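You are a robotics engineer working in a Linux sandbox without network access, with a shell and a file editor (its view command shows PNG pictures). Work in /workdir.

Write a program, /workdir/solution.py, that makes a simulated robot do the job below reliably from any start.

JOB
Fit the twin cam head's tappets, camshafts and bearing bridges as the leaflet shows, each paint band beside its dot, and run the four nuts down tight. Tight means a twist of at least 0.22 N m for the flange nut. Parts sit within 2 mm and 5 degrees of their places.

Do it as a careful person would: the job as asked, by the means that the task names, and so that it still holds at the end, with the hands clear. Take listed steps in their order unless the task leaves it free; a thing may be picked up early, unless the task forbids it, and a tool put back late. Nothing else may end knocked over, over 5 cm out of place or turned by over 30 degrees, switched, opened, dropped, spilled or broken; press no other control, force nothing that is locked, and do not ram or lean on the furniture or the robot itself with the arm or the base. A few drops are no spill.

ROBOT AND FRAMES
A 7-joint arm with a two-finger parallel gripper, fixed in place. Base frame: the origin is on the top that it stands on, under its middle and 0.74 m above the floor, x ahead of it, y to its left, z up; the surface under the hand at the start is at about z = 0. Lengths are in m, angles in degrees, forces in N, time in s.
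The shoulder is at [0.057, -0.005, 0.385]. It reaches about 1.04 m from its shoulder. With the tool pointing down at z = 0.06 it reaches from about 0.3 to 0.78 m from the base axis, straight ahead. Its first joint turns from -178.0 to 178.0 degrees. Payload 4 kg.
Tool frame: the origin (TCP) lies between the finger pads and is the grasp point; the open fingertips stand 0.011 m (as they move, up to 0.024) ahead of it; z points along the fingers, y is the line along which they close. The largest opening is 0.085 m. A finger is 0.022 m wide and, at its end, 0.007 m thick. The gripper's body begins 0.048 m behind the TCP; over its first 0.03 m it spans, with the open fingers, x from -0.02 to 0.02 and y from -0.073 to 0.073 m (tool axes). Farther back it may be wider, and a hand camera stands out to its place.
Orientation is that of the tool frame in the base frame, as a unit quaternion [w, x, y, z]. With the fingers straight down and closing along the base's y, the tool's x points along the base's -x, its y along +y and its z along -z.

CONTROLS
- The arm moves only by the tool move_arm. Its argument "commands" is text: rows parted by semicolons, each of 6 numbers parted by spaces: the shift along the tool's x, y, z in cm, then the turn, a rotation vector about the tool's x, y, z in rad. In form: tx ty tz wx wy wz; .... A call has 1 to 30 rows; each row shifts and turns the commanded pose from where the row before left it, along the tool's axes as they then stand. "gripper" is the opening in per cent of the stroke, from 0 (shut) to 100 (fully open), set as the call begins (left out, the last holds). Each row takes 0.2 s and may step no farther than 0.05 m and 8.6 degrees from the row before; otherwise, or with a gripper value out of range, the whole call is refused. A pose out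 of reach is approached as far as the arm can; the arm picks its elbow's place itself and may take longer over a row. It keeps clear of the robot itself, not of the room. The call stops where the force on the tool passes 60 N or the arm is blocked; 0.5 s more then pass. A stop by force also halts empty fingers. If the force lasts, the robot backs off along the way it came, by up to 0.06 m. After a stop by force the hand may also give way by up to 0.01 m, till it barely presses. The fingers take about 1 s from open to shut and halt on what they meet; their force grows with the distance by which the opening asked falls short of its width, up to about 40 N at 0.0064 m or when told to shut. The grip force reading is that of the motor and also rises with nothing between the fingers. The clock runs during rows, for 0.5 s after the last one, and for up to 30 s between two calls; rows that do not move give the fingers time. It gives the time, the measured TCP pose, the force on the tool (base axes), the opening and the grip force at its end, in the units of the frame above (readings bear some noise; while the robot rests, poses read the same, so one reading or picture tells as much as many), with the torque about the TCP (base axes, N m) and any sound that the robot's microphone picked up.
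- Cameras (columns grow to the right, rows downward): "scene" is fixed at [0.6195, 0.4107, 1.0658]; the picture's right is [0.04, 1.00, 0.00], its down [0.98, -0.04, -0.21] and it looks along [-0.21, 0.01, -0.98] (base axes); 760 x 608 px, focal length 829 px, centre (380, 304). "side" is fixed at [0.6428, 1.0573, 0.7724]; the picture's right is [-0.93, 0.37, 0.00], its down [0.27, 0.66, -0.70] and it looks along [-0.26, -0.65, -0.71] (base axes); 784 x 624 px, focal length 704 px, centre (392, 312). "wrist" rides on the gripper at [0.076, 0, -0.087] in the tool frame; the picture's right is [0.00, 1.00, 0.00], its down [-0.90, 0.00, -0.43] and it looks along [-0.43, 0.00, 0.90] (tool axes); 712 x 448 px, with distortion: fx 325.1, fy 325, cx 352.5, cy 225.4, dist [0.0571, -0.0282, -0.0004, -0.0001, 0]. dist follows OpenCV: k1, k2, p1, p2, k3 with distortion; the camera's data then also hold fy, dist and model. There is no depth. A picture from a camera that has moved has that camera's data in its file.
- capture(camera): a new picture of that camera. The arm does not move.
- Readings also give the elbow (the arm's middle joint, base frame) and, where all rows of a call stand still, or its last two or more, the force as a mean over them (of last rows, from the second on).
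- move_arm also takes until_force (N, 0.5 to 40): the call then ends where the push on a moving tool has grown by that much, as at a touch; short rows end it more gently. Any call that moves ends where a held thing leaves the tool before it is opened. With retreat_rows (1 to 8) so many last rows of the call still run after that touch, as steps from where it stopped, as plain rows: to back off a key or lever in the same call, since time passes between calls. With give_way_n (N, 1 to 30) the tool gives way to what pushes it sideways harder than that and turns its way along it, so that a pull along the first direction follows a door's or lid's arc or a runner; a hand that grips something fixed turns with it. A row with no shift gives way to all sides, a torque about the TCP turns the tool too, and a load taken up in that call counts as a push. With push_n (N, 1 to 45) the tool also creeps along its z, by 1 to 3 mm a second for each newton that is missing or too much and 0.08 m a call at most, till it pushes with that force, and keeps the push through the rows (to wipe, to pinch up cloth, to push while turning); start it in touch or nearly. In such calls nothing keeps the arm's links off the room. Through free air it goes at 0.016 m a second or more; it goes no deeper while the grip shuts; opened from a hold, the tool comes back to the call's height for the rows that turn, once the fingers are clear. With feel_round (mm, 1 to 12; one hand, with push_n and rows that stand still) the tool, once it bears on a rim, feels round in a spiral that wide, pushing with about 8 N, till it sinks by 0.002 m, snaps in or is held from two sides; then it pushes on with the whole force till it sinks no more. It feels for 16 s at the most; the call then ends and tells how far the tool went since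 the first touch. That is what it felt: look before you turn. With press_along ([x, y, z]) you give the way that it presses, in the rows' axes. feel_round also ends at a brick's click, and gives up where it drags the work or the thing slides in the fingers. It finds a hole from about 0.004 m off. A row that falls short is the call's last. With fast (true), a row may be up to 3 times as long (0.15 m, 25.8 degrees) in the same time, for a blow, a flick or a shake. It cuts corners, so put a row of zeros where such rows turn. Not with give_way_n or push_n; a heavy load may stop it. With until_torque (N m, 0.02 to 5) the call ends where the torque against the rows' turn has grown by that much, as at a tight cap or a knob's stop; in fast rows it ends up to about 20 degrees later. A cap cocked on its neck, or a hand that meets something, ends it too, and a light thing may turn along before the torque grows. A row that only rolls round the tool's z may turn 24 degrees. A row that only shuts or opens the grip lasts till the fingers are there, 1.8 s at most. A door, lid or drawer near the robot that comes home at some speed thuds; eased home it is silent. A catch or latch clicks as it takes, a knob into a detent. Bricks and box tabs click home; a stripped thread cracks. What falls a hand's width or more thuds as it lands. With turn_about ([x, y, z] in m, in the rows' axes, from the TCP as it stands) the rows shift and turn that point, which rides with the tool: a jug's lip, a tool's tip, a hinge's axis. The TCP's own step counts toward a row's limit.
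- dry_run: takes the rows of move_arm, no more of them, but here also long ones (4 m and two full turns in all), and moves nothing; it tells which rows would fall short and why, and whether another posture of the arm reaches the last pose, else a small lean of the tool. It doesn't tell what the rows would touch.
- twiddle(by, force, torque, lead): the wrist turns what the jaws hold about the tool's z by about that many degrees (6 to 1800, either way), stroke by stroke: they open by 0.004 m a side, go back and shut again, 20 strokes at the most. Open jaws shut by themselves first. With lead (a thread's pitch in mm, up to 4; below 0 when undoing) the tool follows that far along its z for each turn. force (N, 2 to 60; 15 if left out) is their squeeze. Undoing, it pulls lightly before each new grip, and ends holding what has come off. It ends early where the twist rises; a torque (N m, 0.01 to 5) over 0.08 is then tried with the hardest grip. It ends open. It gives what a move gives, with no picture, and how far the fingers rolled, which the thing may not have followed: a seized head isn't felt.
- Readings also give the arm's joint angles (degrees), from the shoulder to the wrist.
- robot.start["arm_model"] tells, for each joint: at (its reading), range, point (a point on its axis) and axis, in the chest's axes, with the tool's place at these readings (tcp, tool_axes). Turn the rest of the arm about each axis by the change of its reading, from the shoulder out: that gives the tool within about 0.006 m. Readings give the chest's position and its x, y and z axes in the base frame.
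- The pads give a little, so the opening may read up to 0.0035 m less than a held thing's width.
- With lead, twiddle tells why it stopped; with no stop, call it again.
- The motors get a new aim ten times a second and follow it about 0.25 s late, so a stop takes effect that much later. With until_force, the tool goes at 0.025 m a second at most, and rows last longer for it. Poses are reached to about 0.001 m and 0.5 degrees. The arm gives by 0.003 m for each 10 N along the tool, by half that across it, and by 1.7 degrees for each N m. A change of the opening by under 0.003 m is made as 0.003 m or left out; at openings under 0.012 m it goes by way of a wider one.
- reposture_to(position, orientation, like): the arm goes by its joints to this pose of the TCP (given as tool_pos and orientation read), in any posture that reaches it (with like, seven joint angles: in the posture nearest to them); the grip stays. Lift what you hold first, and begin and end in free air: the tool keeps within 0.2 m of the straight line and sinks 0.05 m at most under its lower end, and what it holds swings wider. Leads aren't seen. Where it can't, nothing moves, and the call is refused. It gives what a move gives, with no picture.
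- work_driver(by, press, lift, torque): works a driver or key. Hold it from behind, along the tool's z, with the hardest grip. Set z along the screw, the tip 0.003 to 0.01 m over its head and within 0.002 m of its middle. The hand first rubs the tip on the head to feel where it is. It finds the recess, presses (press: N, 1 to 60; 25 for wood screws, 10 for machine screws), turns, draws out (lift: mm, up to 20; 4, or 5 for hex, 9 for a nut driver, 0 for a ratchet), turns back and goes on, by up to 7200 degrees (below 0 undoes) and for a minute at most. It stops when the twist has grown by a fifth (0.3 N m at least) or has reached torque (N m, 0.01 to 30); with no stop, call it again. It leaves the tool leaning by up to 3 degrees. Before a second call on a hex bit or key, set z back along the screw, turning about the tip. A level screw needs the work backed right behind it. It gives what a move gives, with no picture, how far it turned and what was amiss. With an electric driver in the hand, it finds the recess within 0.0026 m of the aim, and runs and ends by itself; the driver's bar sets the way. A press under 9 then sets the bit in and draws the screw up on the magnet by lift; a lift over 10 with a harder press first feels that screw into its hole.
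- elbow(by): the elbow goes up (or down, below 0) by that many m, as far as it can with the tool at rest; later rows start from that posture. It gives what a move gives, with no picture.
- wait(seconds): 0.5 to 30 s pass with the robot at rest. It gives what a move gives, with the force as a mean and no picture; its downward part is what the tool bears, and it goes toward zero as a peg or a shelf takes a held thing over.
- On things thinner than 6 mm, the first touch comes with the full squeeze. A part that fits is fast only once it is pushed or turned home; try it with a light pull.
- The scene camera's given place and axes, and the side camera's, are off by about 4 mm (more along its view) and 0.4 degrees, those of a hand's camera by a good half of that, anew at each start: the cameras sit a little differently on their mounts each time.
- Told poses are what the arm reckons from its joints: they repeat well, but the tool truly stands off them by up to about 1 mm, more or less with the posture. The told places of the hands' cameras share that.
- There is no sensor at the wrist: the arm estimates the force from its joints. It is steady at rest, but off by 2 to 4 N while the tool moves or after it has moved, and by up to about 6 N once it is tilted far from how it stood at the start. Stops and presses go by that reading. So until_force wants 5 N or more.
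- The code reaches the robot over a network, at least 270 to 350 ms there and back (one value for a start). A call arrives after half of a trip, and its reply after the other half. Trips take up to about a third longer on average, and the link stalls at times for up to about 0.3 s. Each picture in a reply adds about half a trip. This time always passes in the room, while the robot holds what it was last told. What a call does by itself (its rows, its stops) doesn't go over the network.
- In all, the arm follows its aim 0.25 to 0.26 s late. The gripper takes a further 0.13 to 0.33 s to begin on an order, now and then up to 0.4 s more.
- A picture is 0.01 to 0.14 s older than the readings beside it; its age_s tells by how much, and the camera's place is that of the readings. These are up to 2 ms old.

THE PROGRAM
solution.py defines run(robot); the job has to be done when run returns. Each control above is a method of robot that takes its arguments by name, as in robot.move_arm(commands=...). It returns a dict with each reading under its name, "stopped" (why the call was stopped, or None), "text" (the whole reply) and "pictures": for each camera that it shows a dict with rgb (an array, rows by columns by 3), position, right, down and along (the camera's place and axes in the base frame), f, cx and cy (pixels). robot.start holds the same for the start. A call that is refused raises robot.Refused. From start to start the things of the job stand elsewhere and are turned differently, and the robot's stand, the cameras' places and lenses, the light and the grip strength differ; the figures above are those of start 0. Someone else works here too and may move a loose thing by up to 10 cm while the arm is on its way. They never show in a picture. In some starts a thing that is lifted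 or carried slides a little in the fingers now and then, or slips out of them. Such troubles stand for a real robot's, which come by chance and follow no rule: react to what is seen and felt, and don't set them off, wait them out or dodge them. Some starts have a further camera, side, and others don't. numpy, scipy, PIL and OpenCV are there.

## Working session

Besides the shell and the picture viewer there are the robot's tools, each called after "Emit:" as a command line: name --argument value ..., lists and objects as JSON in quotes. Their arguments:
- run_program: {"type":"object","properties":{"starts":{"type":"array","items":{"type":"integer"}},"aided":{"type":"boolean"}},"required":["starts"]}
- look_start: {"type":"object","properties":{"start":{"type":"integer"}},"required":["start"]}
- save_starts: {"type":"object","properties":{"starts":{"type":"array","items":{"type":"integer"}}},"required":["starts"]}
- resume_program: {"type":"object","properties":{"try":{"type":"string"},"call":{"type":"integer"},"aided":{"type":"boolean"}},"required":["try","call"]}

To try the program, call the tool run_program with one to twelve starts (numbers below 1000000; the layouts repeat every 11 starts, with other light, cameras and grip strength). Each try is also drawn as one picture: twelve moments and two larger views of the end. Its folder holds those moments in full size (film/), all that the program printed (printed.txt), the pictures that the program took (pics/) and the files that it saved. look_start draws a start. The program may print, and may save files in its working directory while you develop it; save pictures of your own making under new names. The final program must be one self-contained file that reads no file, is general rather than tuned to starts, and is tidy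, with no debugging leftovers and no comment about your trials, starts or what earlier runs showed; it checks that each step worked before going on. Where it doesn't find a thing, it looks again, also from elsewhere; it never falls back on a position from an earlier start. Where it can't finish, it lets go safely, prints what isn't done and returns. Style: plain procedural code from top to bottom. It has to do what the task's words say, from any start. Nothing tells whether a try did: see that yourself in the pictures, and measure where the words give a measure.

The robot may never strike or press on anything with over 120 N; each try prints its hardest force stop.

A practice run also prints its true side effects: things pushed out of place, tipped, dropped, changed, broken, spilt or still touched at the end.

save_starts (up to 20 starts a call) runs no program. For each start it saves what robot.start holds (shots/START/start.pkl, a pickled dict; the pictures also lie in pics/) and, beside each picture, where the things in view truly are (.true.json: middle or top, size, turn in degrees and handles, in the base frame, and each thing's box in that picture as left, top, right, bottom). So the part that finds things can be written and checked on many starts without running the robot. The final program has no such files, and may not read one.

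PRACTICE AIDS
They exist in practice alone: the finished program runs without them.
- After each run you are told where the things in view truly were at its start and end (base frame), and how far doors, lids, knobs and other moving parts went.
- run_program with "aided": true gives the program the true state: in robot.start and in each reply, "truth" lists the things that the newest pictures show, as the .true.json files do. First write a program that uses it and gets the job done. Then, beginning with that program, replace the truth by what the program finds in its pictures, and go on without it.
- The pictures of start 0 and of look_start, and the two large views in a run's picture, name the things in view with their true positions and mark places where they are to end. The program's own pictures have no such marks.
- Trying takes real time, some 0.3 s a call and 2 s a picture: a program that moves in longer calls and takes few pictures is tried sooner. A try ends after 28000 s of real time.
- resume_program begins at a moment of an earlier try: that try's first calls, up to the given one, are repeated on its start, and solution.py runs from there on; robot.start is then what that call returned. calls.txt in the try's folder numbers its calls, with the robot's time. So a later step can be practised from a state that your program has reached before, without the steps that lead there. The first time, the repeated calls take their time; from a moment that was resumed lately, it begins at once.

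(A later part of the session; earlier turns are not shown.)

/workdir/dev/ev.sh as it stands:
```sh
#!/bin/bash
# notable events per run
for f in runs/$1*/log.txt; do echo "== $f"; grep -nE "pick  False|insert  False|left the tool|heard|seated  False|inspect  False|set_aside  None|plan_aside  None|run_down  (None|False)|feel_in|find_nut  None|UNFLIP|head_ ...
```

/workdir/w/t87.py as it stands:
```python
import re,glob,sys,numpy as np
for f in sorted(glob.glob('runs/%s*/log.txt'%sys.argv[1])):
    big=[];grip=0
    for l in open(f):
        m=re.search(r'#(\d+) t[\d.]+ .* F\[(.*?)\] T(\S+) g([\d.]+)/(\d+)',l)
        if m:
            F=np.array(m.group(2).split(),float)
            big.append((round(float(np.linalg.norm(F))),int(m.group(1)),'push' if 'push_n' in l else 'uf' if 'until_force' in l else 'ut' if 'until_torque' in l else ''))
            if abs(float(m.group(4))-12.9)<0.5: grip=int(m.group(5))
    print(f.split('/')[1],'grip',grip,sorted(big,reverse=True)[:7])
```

Emit:
run_program --starts '[43,48,66,73,28,50,82,102,77,86,94,81]'

```text
start 43: the program ran to its end; ended at 1467 s after 707 calls; force stops 0; side effects: none; picture: runs/046_start43/film.png
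truly, at the start (base frame, m): twin cam head middle [0.321, 0.405, 0.058], turned 175.0 degrees; inlet tappet middle [0.719, 0.319, 0.017], turned -177.0 degrees; inlet tappet middle [0.669, 0.316, 0.017], turned -177.0 degrees; inlet tappet middle [0.619, 0.313, 0.017], turned -177.0 degrees; inlet tappet middle [0.57, 0.31, 0.017], turned -177.0 degrees; inlet camshaft middle [0.033, 0.323, 0.032], turned -169.0 degrees; exhaust tappet middle [0.716, 0.374, 0.017], turned -177.0 degrees; exhaust tappet middle [0.666, 0.371, 0.017], turned -177.0 degrees; exhaust tappet middle [0.616, 0.368, 0.017], turned -177.0 degrees; exhaust tappet middle [0.566, 0.365, 0.017], turned -177.0 degrees; exhaust camshaft middle [0.022, 0.378, 0.032], turned -169.0 degrees; bearing bridge middle [0.058, 0.427, 0.014], turned 101.0 degrees; bearing bridge middle [0.052, 0.46, 0.014], turned 101.0 degrees; flange nut middle [0.713, 0.429, 0.015], turned -177.0 degrees; flange nut middle [0.663, 0.426, 0.015], turned -177.0 degrees; flange nut middle [0.613, 0.423, 0.015], turned -177.0 degrees
truly, at the end (base frame, m): twin cam head middle [0.327, 0.411, 0.058], turned 176.0 degrees; inlet tappet middle [0.249, 0.389, 0.058], turned 30.0 degrees; inlet tappet middle [0.29, 0.386, 0.058], turned -149.0 degrees; inlet tappet middle [0.359, 0.381, 0.058], turned -150.0 degrees; inlet tappet middle [0.4, 0.378, 0.058], turned 1.0 degrees; inlet camshaft middle [0.318, 0.384, 0.086], turned 176.0 degrees; exhaust tappet middle [0.253, 0.445, 0.058], turned 8.0 degrees; exhaust tappet middle [0.294, 0.442, 0.058], turned -134.0 degrees; exhaust tappet middle [0.363, 0.437, 0.058], turned -152.0 degrees; exhaust tappet middle [0.404, 0.434, 0.058], turned 1.0 degrees; exhaust camshaft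 middle [0.322, 0.44, 0.086], turned 176.0 degrees; bearing bridge middle [0.43, 0.405, 0.095], turned -4.0 degrees; bearing bridge middle [0.224, 0.419, 0.095], turned 176.0 degrees; flange nut middle [0.221, 0.371, 0.108], turned -142.0 degrees; flange nut middle [0.227, 0.466, 0.108], turned 129.0 degrees; flange nut middle [0.426, 0.357, 0.108], turned -171.0 degrees
robot time 1467, calls 707, pics 159, real 2138

start 48: the program ran to its end; ended at 1568 s after 833 calls; force stops 0; side effects: none; picture: runs/046_start48/film.png
truly, at the start (base frame, m): twin cam head middle [0.338, 0.327, 0.058], turned -102.0 degrees; inlet tappet middle [0.708, 0.281, 0.017], turned -179.0 degrees; inlet tappet middle [0.658, 0.279, 0.017], turned -179.0 degrees; inlet tappet middle [0.608, 0.278, 0.017], turned -179.0 degrees; inlet tappet middle [0.558, 0.277, 0.017], turned -179.0 degrees; inlet camshaft middle [0.014, 0.28, 0.032], turned -172.0 degrees; exhaust tappet middle [0.707, 0.336, 0.017], turned -179.0 degrees; exhaust tappet middle [0.657, 0.334, 0.017], turned -179.0 degrees; exhaust tappet middle [0.607, 0.333, 0.017], turned -179.0 degrees; exhaust tappet middle [0.557, 0.332, 0.017], turned -179.0 degrees; exhaust camshaft middle [0.006, 0.335, 0.032], turned -172.0 degrees; bearing bridge middle [0.045, 0.381, 0.014], turned 98.0 degrees; bearing bridge middle [0.041, 0.415, 0.014], turned 98.0 degrees; flange nut middle [0.705, 0.391, 0.015], turned -179.0 degrees; flange nut middle [0.655, 0.389, 0.015], turned -179.0 degrees; flange nut middle [0.605, 0.388, 0.015], turned -179.0 degrees
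truly, at the end (base frame, m): twin cam head middle [0.338, 0.327, 0.058], turned -102.0 degrees; inlet tappet middle [0.349, 0.248, 0.058], turned -46.0 degrees; inlet tappet middle [0.358, 0.288, 0.058], turned -157.0 degrees; inlet tappet middle [0.372, 0.355, 0.058], turned -157.0 degrees; inlet tappet middle [0.381, 0.395, 0.058], turned -159.0 degrees; inlet camshaft middle [0.363, 0.315, 0.086], turned -102.0 degrees; exhaust tappet middle [0.294, 0.26, 0.058], turned 23.0 degrees; exhaust tappet middle [0.303, 0.3, 0.058], turned -113.0 degrees; exhaust tappet middle [0.318, 0.367, 0.058], turned -157.0 degrees; exhaust tappet middle [0.326, 0.407, 0.058], turned 179.0 degrees; exhaust camshaft middle [0.309, 0.327, 0.086], turned -102.0 degrees; bearing bridge middle [0.36, 0.428, 0.095], turned 78.0 degrees; bearing bridge middle [0.315, 0.227, 0.095], turned 78.0 degrees; flange nut middle [0.362, 0.217, 0.108], turned -152.0 degrees; flange nut middle [0.269, 0.237, 0.108], turned 150.0 degrees; flange nut middle [0.406, 0.418, 0.108], turned 179.0 degrees
robot time 1568, calls 833, pics 164, real 2283

start 66: the program ran to its end; ended at 1467 s after 780 calls; force stops 0; side effects: none; picture: runs/046_start66/film.png
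truly, at the start (base frame, m): twin cam head middle [0.41, 0.368, 0.058], turned 11.0 degrees; inlet tappet middle [0.333, 0.043, 0.017], turned 96.0 degrees; inlet tappet middle [0.327, 0.092, 0.017], turned 96.0 degrees; inlet tappet middle [0.322, 0.142, 0.017], turned 96.0 degrees; inlet tappet middle [0.316, 0.192, 0.017], turned 96.0 degrees; inlet camshaft middle [0.302, 0.682, 0.032], turned 89.0 degrees; exhaust tappet middle [0.387, 0.049, 0.017], turned 96.0 degrees; exhaust tappet middle [0.382, 0.098, 0.017], turned 96.0 degrees; exhaust tappet middle [0.376, 0.148, 0.017], turned 96.0 degrees; exhaust tappet middle [0.371, 0.198, 0.017], turned 96.0 degrees; exhaust camshaft middle [0.358, 0.681, 0.032], turned 89.0 degrees; bearing bridge middle [0.397, 0.635, 0.014], turned -1.0 degrees; bearing bridge middle [0.431, 0.634, 0.014], turned -1.0 degrees; flange nut middle [0.442, 0.055, 0.015], turned 96.0 degrees; flange nut middle [0.437, 0.104, 0.015], turned 96.0 degrees; flange nut middle [0.431, 0.154, 0.015], turned 96.0 degrees
truly, at the end (base frame, m): twin cam head middle [0.409, 0.36, 0.058], turned 9.0 degrees; inlet tappet middle [0.479, 0.4, 0.058], turned -71.0 degrees; inlet tappet middle [0.439, 0.393, 0.058], turned 109.0 degrees; inlet tappet middle [0.371, 0.382, 0.058], turned 118.0 degrees; inlet tappet middle [0.33, 0.376, 0.058], turned 75.0 degrees; inlet camshaft middle [0.413, 0.389, 0.086], turned 9.0 degrees; exhaust tappet middle [0.488, 0.344, 0.058], turned -106.0 degrees; exhaust tappet middle [0.448, 0.338, 0.058], turned 151.0 degrees; exhaust tappet middle [0.38, 0.327, 0.058], turned 109.0 degrees; exhaust tappet middle [0.339, 0.321, 0.058], turned 110.0 degrees; exhaust camshaft middle [0.422, 0.334, 0.086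], turned 9.0 degrees; bearing bridge middle [0.511, 0.376, 0.095], turned 9.0 degrees; bearing bridge middle [0.307, 0.344, 0.095], turned 9.0 degrees; flange nut middle [0.504, 0.423, 0.108], turned 140.0 degrees; flange nut middle [0.519, 0.33, 0.108], turned 141.0 degrees; flange nut middle [0.3, 0.391, 0.108], turned 82.0 degrees
robot time 1467, calls 780, pics 162, real 2145

start 73: the program ran to its end; ended at 1421 s after 705 calls; force stops 0; side effects: none; picture: runs/046_start73/film.png
truly, at the start (base frame, m): twin cam head middle [0.259, 0.321, 0.058], turned -107.0 degrees; inlet tappet middle [0.674, 0.251, 0.017], turned 170.0 degrees; inlet tappet middle [0.625, 0.26, 0.017], turned 170.0 degrees; inlet tappet middle [0.575, 0.268, 0.017], turned 170.0 degrees; inlet tappet middle [0.526, 0.277, 0.017], turned 170.0 degrees; inlet camshaft middle [-0.023, 0.271, 0.032], turned -177.0 degrees; exhaust tappet middle [0.683, 0.305, 0.017], turned 170.0 degrees; exhaust tappet middle [0.634, 0.314, 0.017], turned 170.0 degrees; exhaust tappet middle [0.585, 0.322, 0.017], turned 170.0 degrees; exhaust tappet middle [0.536, 0.331, 0.017], turned 170.0 degrees; exhaust camshaft middle [-0.026, 0.327, 0.032], turned -177.0 degrees; bearing bridge middle [0.017, 0.37, 0.014], turned 93.0 degrees; bearing bridge middle [0.015, 0.404, 0.014], turned 93.0 degrees; flange nut middle [0.693, 0.359, 0.015], turned 170.0 degrees; flange nut middle [0.643, 0.368, 0.015], turned 170.0 degrees; flange nut middle [0.594, 0.377, 0.015], turned 170.0 degrees
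truly, at the end (base frame, m): twin cam head middle [0.258, 0.323, 0.058], turned -108.0 degrees; inlet tappet middle [0.261, 0.242, 0.058], turned -180.0 degrees; inlet tappet middle [0.274, 0.281, 0.058], turned -165.0 degrees; inlet tappet middle [0.295, 0.347, 0.058], turned -121.0 degrees; inlet tappet middle [0.308, 0.386, 0.058], turned -121.0 degrees; inlet camshaft middle [0.282, 0.307, 0.086], turned -108.0 degrees; exhaust tappet middle [0.208, 0.26, 0.058], turned -120.0 degrees; exhaust tappet middle [0.22, 0.299, 0.058], turned -163.0 degrees; exhaust tappet middle [0.242, 0.364, 0.058], turned -165.0 degrees; exhaust tappet middle [0.255, 0.403, 0.058], turned -164.0 degrees; exhaust camshaft middle [0.229, 0.325, 0.086], turned -108.0 degrees; bearing bridge middle [0.29, 0.421, 0.095], turned 72.0 degrees; bearing bridge middle [0.225, 0.225, 0.095], turned 72.0 degrees; flange nut middle [0.271, 0.21, 0.108], turned 143.0 degrees; flange nut middle [0.18, 0.239, 0.108], turned 146.0 degrees; flange nut middle [0.335, 0.406, 0.108], turned 175.0 degrees
robot time 1420, calls 705, pics 158, real 1992

start 28: the program ran to its end; ended at 1647 s after 875 calls; force stops 0; side effects: none; picture: runs/046_start28/film.png
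truly, at the start (base frame, m): twin cam head middle [0.353, 0.415, 0.058], turned 159.0 degrees; inlet tappet middle [0.747, 0.35, 0.017], turned -161.0 degrees; inlet tappet middle [0.7, 0.333, 0.017], turned -161.0 degrees; inlet tappet middle [0.653, 0.317, 0.017], turned -161.0 degrees; inlet tappet middle [0.606, 0.301, 0.017], turned -161.0 degrees; inlet camshaft middle [0.028, 0.326, 0.032], turned 165.0 degrees; exhaust tappet middle [0.729, 0.402, 0.017], turned -161.0 degrees; exhaust tappet middle [0.682, 0.385, 0.017], turned -161.0 degrees; exhaust tappet middle [0.635, 0.369, 0.017], turned -161.0 degrees; exhaust tappet middle [0.588, 0.352, 0.017], turned -161.0 degrees; exhaust camshaft middle [0.042, 0.38, 0.032], turned 165.0 degrees; bearing bridge middle [0.096, 0.407, 0.014], turned 75.0 degrees; bearing bridge middle [0.105, 0.44, 0.014], turned 75.0 degrees; flange nut middle [0.711, 0.454, 0.015], turned -161.0 degrees; flange nut middle [0.664, 0.437, 0.015], turned -161.0 degrees; flange nut middle [0.617, 0.421, 0.015], turned -161.0 degrees
truly, at the end (base frame, m): twin cam head middle [0.366, 0.419, 0.058], turned 157.0 degrees; inlet tappet middle [0.286, 0.422, 0.058], turned -62.0 degrees; inlet tappet middle [0.324, 0.406, 0.058], turned -139.0 degrees; inlet tappet middle [0.387, 0.38, 0.058], turned -140.0 degrees; inlet tappet middle [0.425, 0.364, 0.058], turned -5.0 degrees; inlet camshaft middle [0.349, 0.396, 0.086], turned 157.0 degrees; exhaust tappet middle [0.307, 0.474, 0.058], turned 4.0 degrees; exhaust tappet middle [0.345, 0.458, 0.058], turned -125.0 degrees; exhaust tappet middle [0.409, 0.431, 0.058], turned -136.0 degrees; exhaust tappet middle [0.447, 0.415, 0.058], turned -3.0 degrees; exhaust camshaft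 middle [0.37, 0.448, 0.086], turned 157.0 degrees; bearing bridge middle [0.271, 0.459, 0.095], turned -23.0 degrees; bearing bridge middle [0.461, 0.379, 0.095], turned -23.0 degrees; flange nut middle [0.253, 0.415, 0.108], turned -162.0 degrees; flange nut middle [0.29, 0.502, 0.108], turned 109.0 degrees; flange nut middle [0.443, 0.335, 0.108], turned 169.0 degrees
robot time 1647, calls 875, pics 163, real 2371

start 50: the program ran to its end; ended at 1531 s after 744 calls; force stops 0; side effects: none; picture: runs/046_start50/film.png
truly, at the start (base frame, m): twin cam head middle [0.353, 0.415, 0.058], turned 159.0 degrees; inlet tappet middle [0.748, 0.35, 0.017], turned -161.0 degrees; inlet tappet middle [0.7, 0.333, 0.017], turned -161.0 degrees; inlet tappet middle [0.653, 0.317, 0.017], turned -161.0 degrees; inlet tappet middle [0.606, 0.3, 0.017], turned -161.0 degrees; inlet camshaft middle [0.028, 0.326, 0.032], turned 165.0 degrees; exhaust tappet middle [0.729, 0.401, 0.017], turned -161.0 degrees; exhaust tappet middle [0.682, 0.385, 0.017], turned -161.0 degrees; exhaust tappet middle [0.635, 0.369, 0.017], turned -161.0 degrees; exhaust tappet middle [0.588, 0.352, 0.017], turned -161.0 degrees; exhaust camshaft middle [0.042, 0.38, 0.032], turned 165.0 degrees; bearing bridge middle [0.096, 0.407, 0.014], turned 75.0 degrees; bearing bridge middle [0.105, 0.44, 0.014], turned 75.0 degrees; flange nut middle [0.711, 0.453, 0.015], turned -161.0 degrees; flange nut middle [0.664, 0.437, 0.015], turned -161.0 degrees; flange nut middle [0.617, 0.421, 0.015], turned -161.0 degrees
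truly, at the end (base frame, m): twin cam head middle [0.358, 0.418, 0.058], turned 158.0 degrees; inlet tappet middle [0.278, 0.421, 0.058], turned -62.0 degrees; inlet tappet middle [0.316, 0.405, 0.058], turned -140.0 degrees; inlet tappet middle [0.379, 0.379, 0.058], turned -142.0 degrees; inlet tappet middle [0.417, 0.364, 0.058], turned -5.0 degrees; inlet camshaft middle [0.341, 0.395, 0.086], turned 158.0 degrees; exhaust tappet middle [0.299, 0.473, 0.058], turned 3.0 degrees; exhaust tappet middle [0.337, 0.457, 0.058], turned -124.0 degrees; exhaust tappet middle [0.401, 0.431, 0.058], turned -137.0 degrees; exhaust tappet middle [0.439, 0.415, 0.058], turned -5.0 degrees; exhaust camshaft middle [0.362, 0.447, 0.086], turned 158.0 degrees; bearing bridge middle [0.263, 0.458, 0.095], turned -23.0 degrees; bearing bridge middle [0.453, 0.379, 0.095], turned -23.0 degrees; flange nut middle [0.245, 0.414, 0.108], turned -162.0 degrees; flange nut middle [0.281, 0.501, 0.108], turned 109.0 degrees; flange nut middle [0.435, 0.335, 0.108], turned 169.0 degrees
robot time 1531, calls 744, pics 168, real 2179

start 82: the program ran to its end; ended at 1503 s after 748 calls; force stops 0; side effects: none; picture: runs/046_start82/film.png
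truly, at the start (base frame, m): twin cam head middle [0.363, 0.289, 0.058], turned 156.0 degrees; inlet tappet middle [0.333, -0.07, 0.017], turned 101.0 degrees; inlet tappet middle [0.324, -0.021, 0.017], turned 101.0 degrees; inlet tappet middle [0.314, 0.028, 0.017], turned 101.0 degrees; inlet tappet middle [0.304, 0.077, 0.017], turned 101.0 degrees; inlet camshaft middle [0.317, 0.645, 0.032], turned 97.0 degrees; exhaust tappet middle [0.387, -0.059, 0.017], turned 101.0 degrees; exhaust tappet middle [0.378, -0.01, 0.017], turned 101.0 degrees; exhaust tappet middle [0.368, 0.039, 0.017], turned 101.0 degrees; exhaust tappet middle [0.358, 0.088, 0.017], turned 101.0 degrees; exhaust camshaft middle [0.373, 0.652, 0.032], turned 97.0 degrees; bearing bridge middle [0.418, 0.612, 0.014], turned 7.0 degrees; bearing bridge middle [0.452, 0.616, 0.014], turned 7.0 degrees; flange nut middle [0.441, -0.049, 0.015], turned 101.0 degrees; flange nut middle [0.432, 0.0, 0.015], turned 101.0 degrees; flange nut middle [0.422, 0.049, 0.015], turned 101.0 degrees
truly, at the end (base frame, m): twin cam head middle [0.368, 0.291, 0.058], turned 157.0 degrees; inlet tappet middle [0.288, 0.296, 0.058], turned 78.0 degrees; inlet tappet middle [0.325, 0.28, 0.058], turned 140.0 degrees; inlet tappet middle [0.389, 0.252, 0.058], turned 138.0 degrees; inlet tappet middle [0.426, 0.236, 0.058], turned 106.0 degrees; inlet camshaft middle [0.35, 0.269, 0.086], turned 157.0 degrees; exhaust tappet middle [0.31, 0.347, 0.058], turned 77.0 degrees; exhaust tappet middle [0.348, 0.331, 0.058], turned -175.0 degrees; exhaust tappet middle [0.411, 0.303, 0.058], turned 140.0 degrees; exhaust tappet middle [0.448, 0.287, 0.058], turned -164.0 degrees; exhaust camshaft middle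 [0.372, 0.32, 0.086], turned 157.0 degrees; bearing bridge middle [0.463, 0.25, 0.095], turned -24.0 degrees; bearing bridge middle [0.274, 0.333, 0.095], turned -23.0 degrees; flange nut middle [0.255, 0.289, 0.108], turned 139.0 degrees; flange nut middle [0.293, 0.376, 0.108], turned 49.0 degrees; flange nut middle [0.444, 0.207, 0.108], turned 109.0 degrees
robot time 1503, calls 748, pics 158, real 2191

start 102: the program ran to its end; ended at 1338 s after 695 calls; force stops 0; side effects: none; picture: runs/046_start102/film.png
truly, at the start (base frame, m): twin cam head middle [0.36, 0.333, 0.058], turned 91.0 degrees; inlet tappet middle [0.298, -0.052, 0.017], turned 86.0 degrees; inlet tappet middle [0.302, -0.002, 0.017], turned 86.0 degrees; inlet tappet middle [0.305, 0.048, 0.017], turned 86.0 degrees; inlet tappet middle [0.309, 0.098, 0.017], turned 86.0 degrees; inlet camshaft middle [0.314, 0.629, 0.032], turned 92.0 degrees; exhaust tappet middle [0.353, -0.056, 0.017], turned 86.0 degrees; exhaust tappet middle [0.357, -0.006, 0.017], turned 86.0 degrees; exhaust tappet middle [0.36, 0.044, 0.017], turned 86.0 degrees; exhaust tappet middle [0.364, 0.094, 0.017], turned 86.0 degrees; exhaust camshaft middle [0.37, 0.631, 0.032], turned 92.0 degrees; bearing bridge middle [0.411, 0.587, 0.014], turned 2.0 degrees; bearing bridge middle [0.445, 0.588, 0.014], turned 2.0 degrees; flange nut middle [0.408, -0.06, 0.015], turned 86.0 degrees; flange nut middle [0.412, -0.01, 0.015], turned 86.0 degrees; flange nut middle [0.415, 0.04, 0.015], turned 86.0 degrees
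truly, at the end (base frame, m): twin cam head middle [0.368, 0.33, 0.058], turned 89.0 degrees; inlet tappet middle [0.341, 0.406, 0.058], turned 27.0 degrees; inlet tappet middle [0.341, 0.365, 0.058], turned 117.0 degrees; inlet tappet middle [0.339, 0.296, 0.058], turned 117.0 degrees; inlet tappet middle [0.338, 0.255, 0.058], turned 100.0 degrees; inlet camshaft middle [0.34, 0.339, 0.086], turned 89.0 degrees; exhaust tappet middle [0.397, 0.405, 0.058], turned -8.0 degrees; exhaust tappet middle [0.397, 0.364, 0.058], turned 162.0 degrees; exhaust tappet middle [0.395, 0.295, 0.058], turned 117.0 degrees; exhaust tappet middle [0.394, 0.254, 0.058], turned -97.0 degrees; exhaust camshaft middle [0.396, 0.337, 0.086], turned 89.0 degrees; bearing bridge middle [0.366, 0.227, 0.095], turned -91.0 degrees; bearing bridge middle [0.37, 0.433, 0.095], turned -91.0 degrees; flange nut middle [0.322, 0.434, 0.108], turned 9.0 degrees; flange nut middle [0.417, 0.432, 0.108], turned 131.0 degrees; flange nut middle [0.318, 0.228, 0.108], turned 41.0 degrees
robot time 1337, calls 695, pics 153, real 1988

start 77: the program ran to its end; ended at 1703 s after 904 calls; force stops 0; side effects: none; picture: runs/046_start77/film.png
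truly, at the start (base frame, m): twin cam head middle [0.41, 0.368, 0.058], turned 11.0 degrees; inlet tappet middle [0.333, 0.043, 0.017], turned 96.0 degrees; inlet tappet middle [0.327, 0.092, 0.017], turned 96.0 degrees; inlet tappet middle [0.322, 0.142, 0.017], turned 96.0 degrees; inlet tappet middle [0.316, 0.192, 0.017], turned 96.0 degrees; inlet camshaft middle [0.302, 0.682, 0.032], turned 89.0 degrees; exhaust tappet middle [0.387, 0.049, 0.017], turned 96.0 degrees; exhaust tappet middle [0.382, 0.098, 0.017], turned 96.0 degrees; exhaust tappet middle [0.376, 0.148, 0.017], turned 96.0 degrees; exhaust tappet middle [0.371, 0.198, 0.017], turned 96.0 degrees; exhaust camshaft middle [0.358, 0.681, 0.032], turned 89.0 degrees; bearing bridge middle [0.397, 0.635, 0.014], turned -1.0 degrees; bearing bridge middle [0.431, 0.634, 0.014], turned -1.0 degrees; flange nut middle [0.442, 0.055, 0.015], turned 96.0 degrees; flange nut middle [0.437, 0.104, 0.015], turned 96.0 degrees; flange nut middle [0.431, 0.154, 0.015], turned 96.0 degrees
truly, at the end (base frame, m): twin cam head middle [0.411, 0.368, 0.058], turned 10.0 degrees; inlet tappet middle [0.48, 0.409, 0.058], turned 166.0 degrees; inlet tappet middle [0.439, 0.402, 0.058], turned 121.0 degrees; inlet tappet middle [0.372, 0.389, 0.058], turned 121.0 degrees; inlet tappet middle [0.331, 0.382, 0.058], turned 77.0 degrees; inlet camshaft middle [0.413, 0.397, 0.086], turned 10.0 degrees; exhaust tappet middle [0.49, 0.354, 0.058], turned -105.0 degrees; exhaust tappet middle [0.449, 0.347, 0.058], turned 158.0 degrees; exhaust tappet middle [0.382, 0.334, 0.058], turned 121.0 degrees; exhaust tappet middle [0.341, 0.327, 0.058], turned 112.0 degrees; exhaust camshaft middle [0.422, 0.342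, 0.086], turned 10.0 degrees; bearing bridge middle [0.309, 0.349, 0.095], turned 10.0 degrees; bearing bridge middle [0.512, 0.387, 0.095], turned 10.0 degrees; flange nut middle [0.503, 0.434, 0.108], turned 143.0 degrees; flange nut middle [0.52, 0.34, 0.108], turned 143.0 degrees; flange nut middle [0.301, 0.396, 0.108], turned 83.0 degrees
robot time 1702, calls 902, pics 208, real 2183

start 86: the program ran to its end; ended at 1349 s after 696 calls; force stops 0; side effects: none; picture: runs/046_start86/film.png
truly, at the start (base frame, m): twin cam head middle [0.476, 0.002, 0.058], turned 5.0 degrees; inlet tappet middle [0.707, -0.306, 0.017], turned 144.0 degrees; inlet tappet middle [0.666, -0.277, 0.017], turned 144.0 degrees; inlet tappet middle [0.626, -0.248, 0.017], turned 144.0 degrees; inlet tappet middle [0.585, -0.218, 0.017], turned 144.0 degrees; inlet camshaft middle [0.196, 0.183, 0.032], turned 139.0 degrees; exhaust tappet middle [0.739, -0.262, 0.017], turned 144.0 degrees; exhaust tappet middle [0.699, -0.233, 0.017], turned 144.0 degrees; exhaust tappet middle [0.658, -0.203, 0.017], turned 144.0 degrees; exhaust tappet middle [0.618, -0.174, 0.017], turned 144.0 degrees; exhaust camshaft middle [0.233, 0.225, 0.032], turned 139.0 degrees; bearing bridge middle [0.293, 0.225, 0.014], turned 49.0 degrees; bearing bridge middle [0.316, 0.25, 0.014], turned 49.0 degrees; flange nut middle [0.771, -0.218, 0.015], turned 144.0 degrees; flange nut middle [0.731, -0.188, 0.015], turned 144.0 degrees; flange nut middle [0.69, -0.159, 0.015], turned 144.0 degrees
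truly, at the end (base frame, m): twin cam head middle [0.474, -0.006, 0.058], turned 4.0 degrees; inlet tappet middle [0.547, 0.027, 0.058], turned -151.0 degrees; inlet tappet middle [0.507, 0.024, 0.058], turned 164.0 degrees; inlet tappet middle [0.438, 0.019, 0.058], turned 171.0 degrees; inlet tappet middle [0.397, 0.016, 0.058], turned -106.0 degrees; inlet camshaft middle [0.48, 0.023, 0.086], turned 4.0 degrees; exhaust tappet middle [0.552, -0.028, 0.058], turned 153.0 degrees; exhaust tappet middle [0.511, -0.031, 0.058], turned -163.0 degrees; exhaust tappet middle [0.442, -0.036, 0.058], turned 165.0 degrees; exhaust tappet middle [0.401, -0.039, 0.058], turned 165.0 degrees; exhaust camshaft middle [0.484, -0.033, 0.086], turned 4.0 degrees; bearing bridge middle [0.371, -0.014, 0.095], turned 4.0 degrees; bearing bridge middle [0.577, 0.001, 0.095], turned 4.0 degrees; flange nut middle [0.574, 0.049, 0.108], turned 106.0 degrees; flange nut middle [0.581, -0.046, 0.108], turned 166.0 degrees; flange nut middle [0.368, 0.034, 0.108], turned 137.0 degrees
robot time 1349, calls 696, pics 145, real 2083

start 94: the program ran to its end; ended at 1467 s after 716 calls; force stops 0; side effects: none; picture: runs/046_start94/film.png
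truly, at the start (base frame, m): twin cam head middle [0.353, 0.415, 0.058], turned 159.0 degrees; inlet tappet middle [0.748, 0.35, 0.017], turned -161.0 degrees; inlet tappet middle [0.7, 0.333, 0.017], turned -161.0 degrees; inlet tappet middle [0.653, 0.317, 0.017], turned -161.0 degrees; inlet tappet middle [0.606, 0.3, 0.017], turned -161.0 degrees; inlet camshaft middle [0.028, 0.326, 0.032], turned 165.0 degrees; exhaust tappet middle [0.729, 0.401, 0.017], turned -161.0 degrees; exhaust tappet middle [0.682, 0.385, 0.017], turned -161.0 degrees; exhaust tappet middle [0.635, 0.369, 0.017], turned -161.0 degrees; exhaust tappet middle [0.588, 0.352, 0.017], turned -161.0 degrees; exhaust camshaft middle [0.042, 0.38, 0.032], turned 165.0 degrees; bearing bridge middle [0.096, 0.407, 0.014], turned 75.0 degrees; bearing bridge middle [0.105, 0.44, 0.014], turned 75.0 degrees; flange nut middle [0.711, 0.453, 0.015], turned -161.0 degrees; flange nut middle [0.664, 0.437, 0.015], turned -161.0 degrees; flange nut middle [0.617, 0.421, 0.015], turned -161.0 degrees
truly, at the end (base frame, m): twin cam head middle [0.358, 0.418, 0.058], turned 158.0 degrees; inlet tappet middle [0.278, 0.421, 0.058], turned -62.0 degrees; inlet tappet middle [0.316, 0.405, 0.058], turned -139.0 degrees; inlet tappet middle [0.38, 0.38, 0.058], turned -139.0 degrees; inlet tappet middle [0.418, 0.364, 0.058], turned -5.0 degrees; inlet camshaft middle [0.342, 0.395, 0.086], turned 158.0 degrees; exhaust tappet middle [0.299, 0.473, 0.058], turned 12.0 degrees; exhaust tappet middle [0.337, 0.457, 0.058], turned -125.0 degrees; exhaust tappet middle [0.401, 0.431, 0.058], turned -136.0 degrees; exhaust tappet middle [0.439, 0.416, 0.058], turned -3.0 degrees; exhaust camshaft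 middle [0.363, 0.447, 0.086], turned 158.0 degrees; bearing bridge middle [0.263, 0.457, 0.095], turned -22.0 degrees; bearing bridge middle [0.454, 0.38, 0.095], turned -22.0 degrees; flange nut middle [0.245, 0.413, 0.108], turned -160.0 degrees; flange nut middle [0.281, 0.501, 0.108], turned 110.0 degrees; flange nut middle [0.436, 0.336, 0.108], turned 170.0 degrees
robot time 1467, calls 716, pics 158, real 2150

start 81: the program ran to its end; ended at 1382 s after 691 calls; force stops 0; side effects: none; picture: runs/046_start81/film.png
truly, at the start (base frame, m): twin cam head middle [0.338, 0.327, 0.058], turned -102.0 degrees; inlet tappet middle [0.708, 0.281, 0.017], turned -179.0 degrees; inlet tappet middle [0.658, 0.28, 0.017], turned -179.0 degrees; inlet tappet middle [0.608, 0.278, 0.017], turned -179.0 degrees; inlet tappet middle [0.558, 0.277, 0.017], turned -179.0 degrees; inlet camshaft middle [0.014, 0.28, 0.032], turned -172.0 degrees; exhaust tappet middle [0.706, 0.336, 0.017], turned -179.0 degrees; exhaust tappet middle [0.656, 0.335, 0.017], turned -179.0 degrees; exhaust tappet middle [0.606, 0.333, 0.017], turned -179.0 degrees; exhaust tappet middle [0.556, 0.332, 0.017], turned -179.0 degrees; exhaust camshaft middle [0.006, 0.335, 0.032], turned -172.0 degrees; bearing bridge middle [0.045, 0.381, 0.014], turned 98.0 degrees; bearing bridge middle [0.04, 0.415, 0.014], turned 98.0 degrees; flange nut middle [0.705, 0.391, 0.015], turned -179.0 degrees; flange nut middle [0.655, 0.39, 0.015], turned -179.0 degrees; flange nut middle [0.605, 0.388, 0.015], turned -179.0 degrees
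truly, at the end (base frame, m): twin cam head middle [0.337, 0.328, 0.058], turned -102.0 degrees; inlet tappet middle [0.348, 0.248, 0.058], turned -92.0 degrees; inlet tappet middle [0.357, 0.288, 0.058], turned -158.0 degrees; inlet tappet middle [0.372, 0.356, 0.058], turned -158.0 degrees; inlet tappet middle [0.38, 0.396, 0.058], turned -158.0 degrees; inlet camshaft middle [0.363, 0.315, 0.086], turned -102.0 degrees; exhaust tappet middle [0.294, 0.26, 0.058], turned 89.0 degrees; exhaust tappet middle [0.302, 0.3, 0.058], turned -115.0 degrees; exhaust tappet middle [0.317, 0.367, 0.058], turned -158.0 degrees; exhaust tappet middle [0.326, 0.407, 0.058], turned 79.0 degrees; exhaust camshaft middle [0.308, 0.327, 0.086], turned -102.0 degrees; bearing bridge middle [0.359, 0.429, 0.095], turned 78.0 degrees; bearing bridge middle [0.315, 0.227, 0.095], turned 78.0 degrees; flange nut middle [0.362, 0.217, 0.108], turned -152.0 degrees; flange nut middle [0.269, 0.237, 0.108], turned 150.0 degrees; flange nut middle [0.405, 0.418, 0.108], turned -180.0 degrees
robot time 1381, calls 691, pics 159, real 2044
```

```bash
cd /workdir; bash dev/ev.sh 046; python3 w/t87.py 046; cat runs/046*/printed.txt | head -30
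```

```text
== runs/046_start102/log.txt
== runs/046_start28/log.txt
== runs/046_start43/log.txt
4: < head_in None
1089: < feel_in None
1090: #616 t1254.6 3r <[219.3 365.1 170.2] y85.9 l[13.1 -1.2]> F[ 0.7 -1.5 -0.2] T-0.03 g0.0/22 j7 8 stopped in row 3: the held thing left the tool; the commanded pose is
1091: < insert False
== runs/046_start48/log.txt
4: < head_in None
== runs/046_start50/log.txt
559: #262 t457.5 17r <[ 96.5 405.6 164.6] y-14.6 l[-0.1 0.5]> F[-2.1 -0.6 0.5] T-0.16 g0.0/24 j7 -115 stopped in row 5: the held thing left the tool; the commanded pose i
560: < insert False
561: > find_part bridge [ 96.5 405.6 0. ]
== runs/046_start66/log.txt
811: < feel_in None
== runs/046_start73/log.txt
== runs/046_start77/log.txt
139: #65 UNFLIP [ -5.6 27.2 -31.8 134.2 -146.4 -26. 66.1] -> [ -6.5 27.8 -33.2 134.1 -144.9 -26.5 64. ]
189: #103 UNFLIP [ -18.1 27.5 -34.6 135.2 -143.8 -25.9 73.5] -> [ -19.1 28. -36.2 135. -142.3 -26.9 71.7]
232: #123 UNFLIP [ -2.5 41.1 -50.7 118.7 -132. -43.3 101.3] -> [ -1.9 41. -50. 118.4 47.2 43.4 -78.1]
432: #215 t343.2 16r <[309.5 664.1 170.7] y84.5 l[3.1 0.3]> F[-0.7 0.5 -0.7] T0.02 g0.0/27 j7 5 heard: thud ; stopped in row 6: the held thing left the tool; the commande
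433: < insert False
434: > find_part inlet camshaft [309.5 664.1 0. ]
565: #293 t484.5 16r <[359.2 679.4 153.3] y89.5 l[ 6. -0.1]> F[-0.2 -0.2 -0.7] T0.08 g0.0/26 j7 18 stopped in row 4: the held thing left the tool; the commanded pose is n
566: < insert False
567: > find_part exhaust camshaft [359.2 679.4 0. ]
== runs/046_start81/log.txt
1082: < feel_in None
== runs/046_start82/log.txt
924: < feel_in None
== runs/046_start86/log.txt
634: < feel_in None
== runs/046_start94/log.txt
046_start102 grip 32 [(12, 646, ''), (10, 660, ''), (10, 653, ''), (9, 639, ''), (9, 632, ''), (8, 591, ''), (7, 608, '')]
046_start28 grip 28 [(17, 279, 'uf'), (17, 256, 'uf'), (10, 617, ''), (10, 499, ''), (9, 812, ''), (9, 771, ''), (9, 764, '')]
046_start43 grip 26 [(12, 666, ''), (10, 659, ''), (10, 624, ''), (9, 652, ''), (9, 638, ''), (9, 559, ''), (9, 524, '')]
046_start48 grip 28 [(10, 722, 'uf'), (6, 721, 'uf'), (6, 200, 'uf'), (5, 638, 'ut'), (5, 632, 'ut'), (5, 393, ''), (5, 312, 'ut')]
046_start50 grip 30 [(10, 599, ''), (10, 592, ''), (9, 708, ''), (9, 694, ''), (9, 585, ''), (9, 147, 'uf'), (8, 701, '')]
046_start66 grip 27 [(15, 276, 'uf'), (12, 420, 'uf'), (11, 740, ''), (10, 733, ''), (10, 468, ''), (9, 712, ''), (9, 508, '')]
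046_start73 grip 28 [(11, 409, 'uf'), (6, 631, 'ut'), (6, 527, 'ut'), (6, 387, ''), (5, 581, ''), (5, 545, 'ut'), (5, 515, 'ut')]
046_start77 grip 33 [(8, 867, 'ut'), (7, 631, 'uf'), (7, 440, ''), (7, 405, ''), (7, 38, 'uf'), (6, 775, 'ut'), (6, 762, 'ut')]
046_start81 grip 28 [(14, 603, 'uf'), (6, 602, 'uf'), (6, 197, ''), (4, 681, ''), (4, 568, ''), (4, 469, ''), (4, 271, 'uf')]
046_start82 grip 30 [(13, 497, 'uf'), (11, 641, ''), (11, 555, ''), (11, 517, ''), (10, 672, ''), (10, 648, ''), (10, 531, '')]
046_start86 grip 44 [(13, 381, ''), (13, 301, 'uf'), (12, 668, ''), (10, 651, ''), (9, 667, ''), (9, 620, ''), (9, 459, '')]
046_start94 grip 28 [(15, 547, ''), (14, 676, ''), (13, 561, ''), (13, 540, ''), (13, 533, ''), (12, 652, ''), (12, 638, '')]
robot time 1337, calls 695, pics 153, real 1988
robot time 1647, calls 875, pics 163, real 2371
robot time 1467, calls 707, pics 159, real 2138
robot time 1568, calls 833, pics 164, real 2283
robot time 1531, calls 744, pics 168, real 2179
robot time 1467, calls 780, pics 162, real 2145
robot time 1420, calls 705, pics 158, real 1992
robot time 1702, calls 902, pics 208, real 2183
robot time 1381, calls 691, pics 159, real 2044
robot time 1503, calls 748, pics 158, real 2191
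robot time 1349, calls 696, pics 145, real 2083
robot time 1467, calls 716, pics 158, real 2150
```

```bash
cd /workdir; sed -n 1060,1130p runs/046_start43/log.txt | sed -E 's/ +/ /g' | cut -c1-220; for s in 28 48; do awk '{print $2}' runs/046_start$s/calls.txt | sort | uniq -c | sort -rn | head -4; done; head -3 runs/046_start28/calls.txt
```

```text
 > pick {nut <[713.6 429.2 19. ] y35.5> n80 s1.00 m0.71 d[-0.3 -0.4 0. ] [-0. 0. -0.5]} {grip=<[-5. 0. 19.1] y0.0 l[12. 0.]> take=<[713.6 429.2 19. ] y35.5> put=<[102.5 47.3 120. ] y-90.0>}
 #601 t1226.5 23r <[709.2 427.1 171.3] y35.7 l[11.9 -0.1]> e[-0.3 0.8 1.3] F[ 0.4 -1.3 0.3] T0.00 g20.8/0 j7 2 
 #602 pic wrist settle[ 0.6 -0.1 0.3] e[0.2 0. 0.2]
 < fit pick {nut <[711.4 428.6 19. ] y36.2> n79 s0.93 m0.64 d[-2.1 0.7 0. ] [-0. -0. 0.7]}
 #603 t1228.7 4r <[708.1 426. 71.6] y36.3 l[12.3 -0.1]> e[0.7 0.3 0.3] F[0.7 0.1 0.8] T0.14 g20.8/0 j7 2 
 #604 pic wrist settle[0.3 0.2 0.2] e[0.5 0.2 0.1]
 < fit pick {nut <[711.2 428.6 19.2] y36.8> n154 s0.93 m0.69 d[-0.2 0.2 0.2] [-0. -0. 0.5]}
 #605 t1231.9 9r <[706.5 425.1 37.5] y36.8 l[12.2 -0.1]> e[-0.7 -0.5 -0.6] F[ 1.3 -1.2 1.7] T0.16 g20.8/0 j7 3 until_force=7 
 < lower_to -0.0006039
 #606 t1233.6 1r <[706.6 425.2 37.7] y36.8 l[12.2 -0.1]> e[-0.6 -0.4 -0.4] F[ 1.3 -1.3 2. ] T0.16 g13.2/26 j7 3 gap=0 
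 < pick True
 > insert {grip=<[-5. 0. 19.1] y0.0 l[12. 0.]> take=<[713.6 429.2 19. ] y35.5> put=<[102.5 47.3 120. ] y-90.0>}
 #607 t1238.5 19r <[219.1 363.3 170.7] y86.3 l[11.9 -0. ]> e[-0.3 -1. 0.7] F[ 2.3 -1.1 -0.8] T0.04 g12.7/27 j7 10 
 #608 pic wrist settle[ 0.5 0.2 -0.1] e[ 0.1 -0.3 0.2]
 < fit measure_held {nut <[220. 369.5 151.9] y86.1> n13 s0.48 m0.61 d[ 0.3 -0. -0. ] [ 0. -0. 0.]}
 < fit measure_held {nut <[220. 369.2 151.1] y86.1> n14 s0.50 m0.61 d[ 0. -0.1 0.8] [ 0. -0. 0.]}
 < fit track_head {head <[326.1 410.2 0. ] y176.2> n214 s0.91 m0.72 d[-0.8 -0.1 0. ] [0. 0. 0.1]}
 #609 t1240.4 2r <[220. 364. 157.5] y86.2 l[12.3 -0.2]> e[-0.3 -0.1 -0.2] F[0.5 0.1 1.4] T0.04 g12.7/27 j7 9 
 #610 pic wrist settle[0.1 0.5 0.2] e[-0.1 0.2 0. ]
 < fit track_head {head <[326.1 410.3 0. ] y176.3> n197 s0.90 m0.75 d[ 0. -0.1 0. ] [0. 0. 0.1]}
 #611 t1242.5 3r <[219.7 364.3 146.8] y86.2 l[12.3 -0.2]> e[-0.6 0.2 0.1] F[ 1.5 -1.1 2. ] T0.14 g12.7/27 j7 9 until_force=8 
 < lower_to 0.000111
 #612 t1244.1 2r <[219.6 364.3 140.1] y86.2 l[12.1 -0.2]> e[-0.7 0.2 1. ] F[ 0.5 -0.3 -3.6] T0.12 g12.7/27 j7 8 until_force=8 stopped in row 2: the force on the tool changed by as much as was asked; the commanded pose no
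 < lower_to 0.001007
 #613 t1245.3 2r <[219.7 364.6 140.5] y86.3 l[12.4 -0.2]> e[-0.6 0.5 4.4] F[-2.6 -2.9 5.9] T0.05 g12.7/27 j7 8 until_force=18 
 < lower_to 0.004407
 #614 pic wrist settle[ 0.3 -0.3 -0.1] e[-0.1 0.1 0.2]
 < fit measure_held {nut <[220.4 370.5 121.6] y86.3> n27 s1.00 m0.59 d[ 0.4 -0.1 0.1] [ 0. 0. -0.]}
 #615 t1253.5 2r <[219.5 364.8 140.2] y85.9 l[13.1 -1.2]> e[-0.6 0.5 -0.1] F[ 0.1 0.3 -6.8] T0.02 g12.7/27 j7 7 push_n=10 feel_round=3 press_along=[-0.212 -0.001295 0.9773] the tool went since the first touch: [-0.0003, 
 < feel_in None
 #616 t1254.6 3r <[219.3 365.1 170.2] y85.9 l[13.1 -1.2]> e[-1.1 1.3 0.2] F[ 0.7 -1.5 -0.2] T-0.03 g0.0/22 j7 8 stopped in row 3: the held thing left the tool; the commanded pose is now the measured one
 < insert False
 > secure ('nut', (array([0.1, 0. , 0.1]), array([[1., 0., 0.],
 [0., 1., 0.],
 [0., 0., 1.]]))) 0.12
 > run_down <[102.5 47.3 120. ] y0.0>
 #617 t1256.2 1r <[219.3 364.9 169.9] y85.9 l[13. -1.2]> e[ 0. -0.2 -0.3] F[ 1. -0.4 -0.2] T0.01 g20.8/0 j7 8 gap=0.021 
 #618 t1259.5 12r <[220.5 370.8 169.8] y176.2 l[ 0. -0.2]> e[-0.2 0.9 -0.2] F[ 0.7 -0.7 -0.3] T0.04 g20.8/0 j7 72 
 #619 t1261.4 5r <[220.6 369.5 175.2] y-123.8 l[ 0.1 -0.2]> e[-0.1 -0.4 0.2] F[ 0.5 -0.5 0.1] T0.10 g20.8/0 j7 121 
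 #620 pic wrist settle[-0.1 -0.1 -0.2] e[-0. -0. -0.]
 < fit find_nut {nut <[220.9 370.8 120. ] y-153.2> n58 s0.97 m0.72 d[-0.1 0.1 0. ] [ 0. 0. -5.4]}
 < find_nut <[220.9 370.8 120. ] y-153.2>
 #621 t1263.8 4r <[220.7 371.4 139. ] y-153.5 l[-0.2 0.1]> e[-0.2 0.6 0.3] F[-0.1 0.5 0.6] T0.06 g20.8/0 j7 92 
 #622 t1265.4 1r <[220.9 371.1 139.3] y-153.4 l[-0.2 0.1]> e[0. 0.3 0.6] F[ 0.7 -0.3 0.7] T0.07 g12.7/27 j7 92 gap=0 
 #623 t1270.7 22r <[220.7 371.6 138.2] y-103.6 l[-0.2 -0. ]> e[-0.2 0.8 0.5] F[ 0. -1.6 0.9] T0.02 g12.7/26 j7 -131 until_torque=0.22 
 #624 t1272.1 3r <[220.4 371.3 138.2] y-103.5 l[-0.9 0.4]> e[4.1 5.2 0.5] F[7.3 6.6 0.8] T0.02 g12.7/26 j7 -130 
 #625 t1274.0 1r <[220.5 371.3 138.2] y-103.6 l[-0.9 0.4]> e[4.2 5.2 0.5] F[ 1.7 -1.8 1. ] T0.02 g21.1/0 j7 -130 gap=0.021 
 #626 t1279.2 21r <[215.9 366.1 142.8] y-163.4 l[-0.1 -0.2]> e[-0.4 0. 0.1] F[ 1. -1.9 -0.3] T0.12 g21.1/0 j7 85 
 #627 pic wrist settle[-0.2 0.2 0.1] e[-0.2 0.1 0.1]
 < fit find_nut {nut <[221. 371.4 118.9] y-97.7> n49 s0.96 m0.76 d[0.1 0.1 0. ] [0. 0. 0.1]}
 < find_nut <[221. 371.4 118.9] y-97.7>
 #628 t1280.8 1r <[221.6 371.4 137.7] y-157.9 l[ 0.1 -0. ]> e[ 0.7 -0. -0. ] F[ 0.3 -1.4 0.4] T0.03 g21.1/0 j7 90 
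 #629 t1282.2 1r <[221.4 371.7 138.2] y-157.9 l[-0. -0.1]> e[0.5 0.3 0.5] F[ 0.2 -0.7 1. ] T0.04 g13.2/27 j7 90 gap=0 
 #630 t1288.0 22r <[220.7 372.2 137. ] y-103.6 l[-0.2 0.1]> e[-0.2 0.8 0.3] F[-3.5 0.5 -0.2] T-0.02 g12.7/27 j7 -131 until_torque=0.22 
 #631 t1289.5 3r <[220.4 371.9 137.1] y-103.6 l[-1. 0.4]> e[3.7 5.8 0.4] F[ 2.5 7.8 -0.1] T-0.01 g12.7/27 j7 -130 
 #632 t1291.3 1r <[220.6 371.9 137. ] y-103.8 l[-1. 0.4]> e[3.9 5.8 0.3] F[-0.6 -1.1 -0.5] T0.01 g21.1/0 j7 -130 gap=0.021 
 #633 t1296.4 21r <[216.6 366.5 142. ] y-163.3 l[-0.1 0. ]> e[-0.1 0.4 0.3] F[ 0.7 -0.5 0.2] T0.04 g21.1/0 j7 84 
 #634 pic wrist settle[ 0. -0.1 0.1] e[-0. 0.1 0.2]
 < fit find_nut {nut <[221.1 371.3 117.9] y-32.2> n45 s0.92 m0.70 d[ 0.3 -0.2 0. ] [ 0. -0. -0.5]}
 < find_nut <[221.1 371.3 117.9] y-32.2>
 #635 t1298.3 2r <[221.4 371.8 136.4] y-152.3 l[-0.2 0.1]> e[ 0.3 0.5 -0.3] F[ 0.6 -1.6 2. ] T0.11 g21.1/0 j7 94 
 #636 t1299.8 1r <[221.3 372. 136.6] y-152.5 l[-0.2 -0.1]> e[ 0.2 0.7 -0.1] F[-0.4 -0.6 1.3] T0.07 g13.2/26 j7 94 gap=0 
 #637 t1305.5 22r <[221. 372.9 135.5] y-103.8 l[-0.1 0.1]> e[-0.1 1.6 -0.2] F[-4.3 -1.9 0.8] T0.16 g12.7/27 j7 -128 until_torque=0.22 
 #638 t1307.0 3r <[220.5 370.4 136. ] y-103.9 l[-1. 0.4]> e[4.1 4.7 0.3] F[3.4 8.7 0.4] T0.06 g12.7/27 j7 -127 
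 #639 t1308.9 1r <[220.6 370.4 136. ] y-104.1 l[-1. 0.5]> e[4.2 4.7 0.3] F[-0.4 -0.4 0. ] T0.04 g21.1/0 j7 -127 gap=0.021 
 #640 t1314.0 21r <[216.5 366.2 140.8] y-163.4 l[-0.2 -0.1]> e[0.1 0.5 0.1] F[-0.2 0.2 1.2] T-0.07 g21.1/0 j7 87 
 #641 pic wrist settle[-0.3 0.1 -0.2] e[-0.1 0.3 -0. ]
 < fit find_nut {nut <[221.1 370.1 116.8] y29.3> n51 s0.96 m0.72 d[ 0.3 -0.2 0. ] [-0. -0. 1.]}
 < find_nut <[221.1 370.1 116.8] y29.3>
 #642 t1316.0 2r <[221.2 370.2 135.9] y-150.6 l[-0. -0.1]> e[0.1 0. 0.4] F[-0.1 -0.7 1. ] T0.09 g21.1/0 j7 98 
 #643 t1317.6 1r <[221.1 370.3 135.8] y-150.6 l[-0.1 -0.1]> e[-0. 0.1 0.3] F[ 0. -0.7 1.2] T0.08 g12.7/27 j7 98 gap=0 
      1 995.1
      1 993.5
      1 991.9
      1 991.6
      1 998.8
      1 997.1
      1 995.7
      1 995.4
1 0.3 s capture
2 3.7 s move_arm
3 4.0 s capture
```

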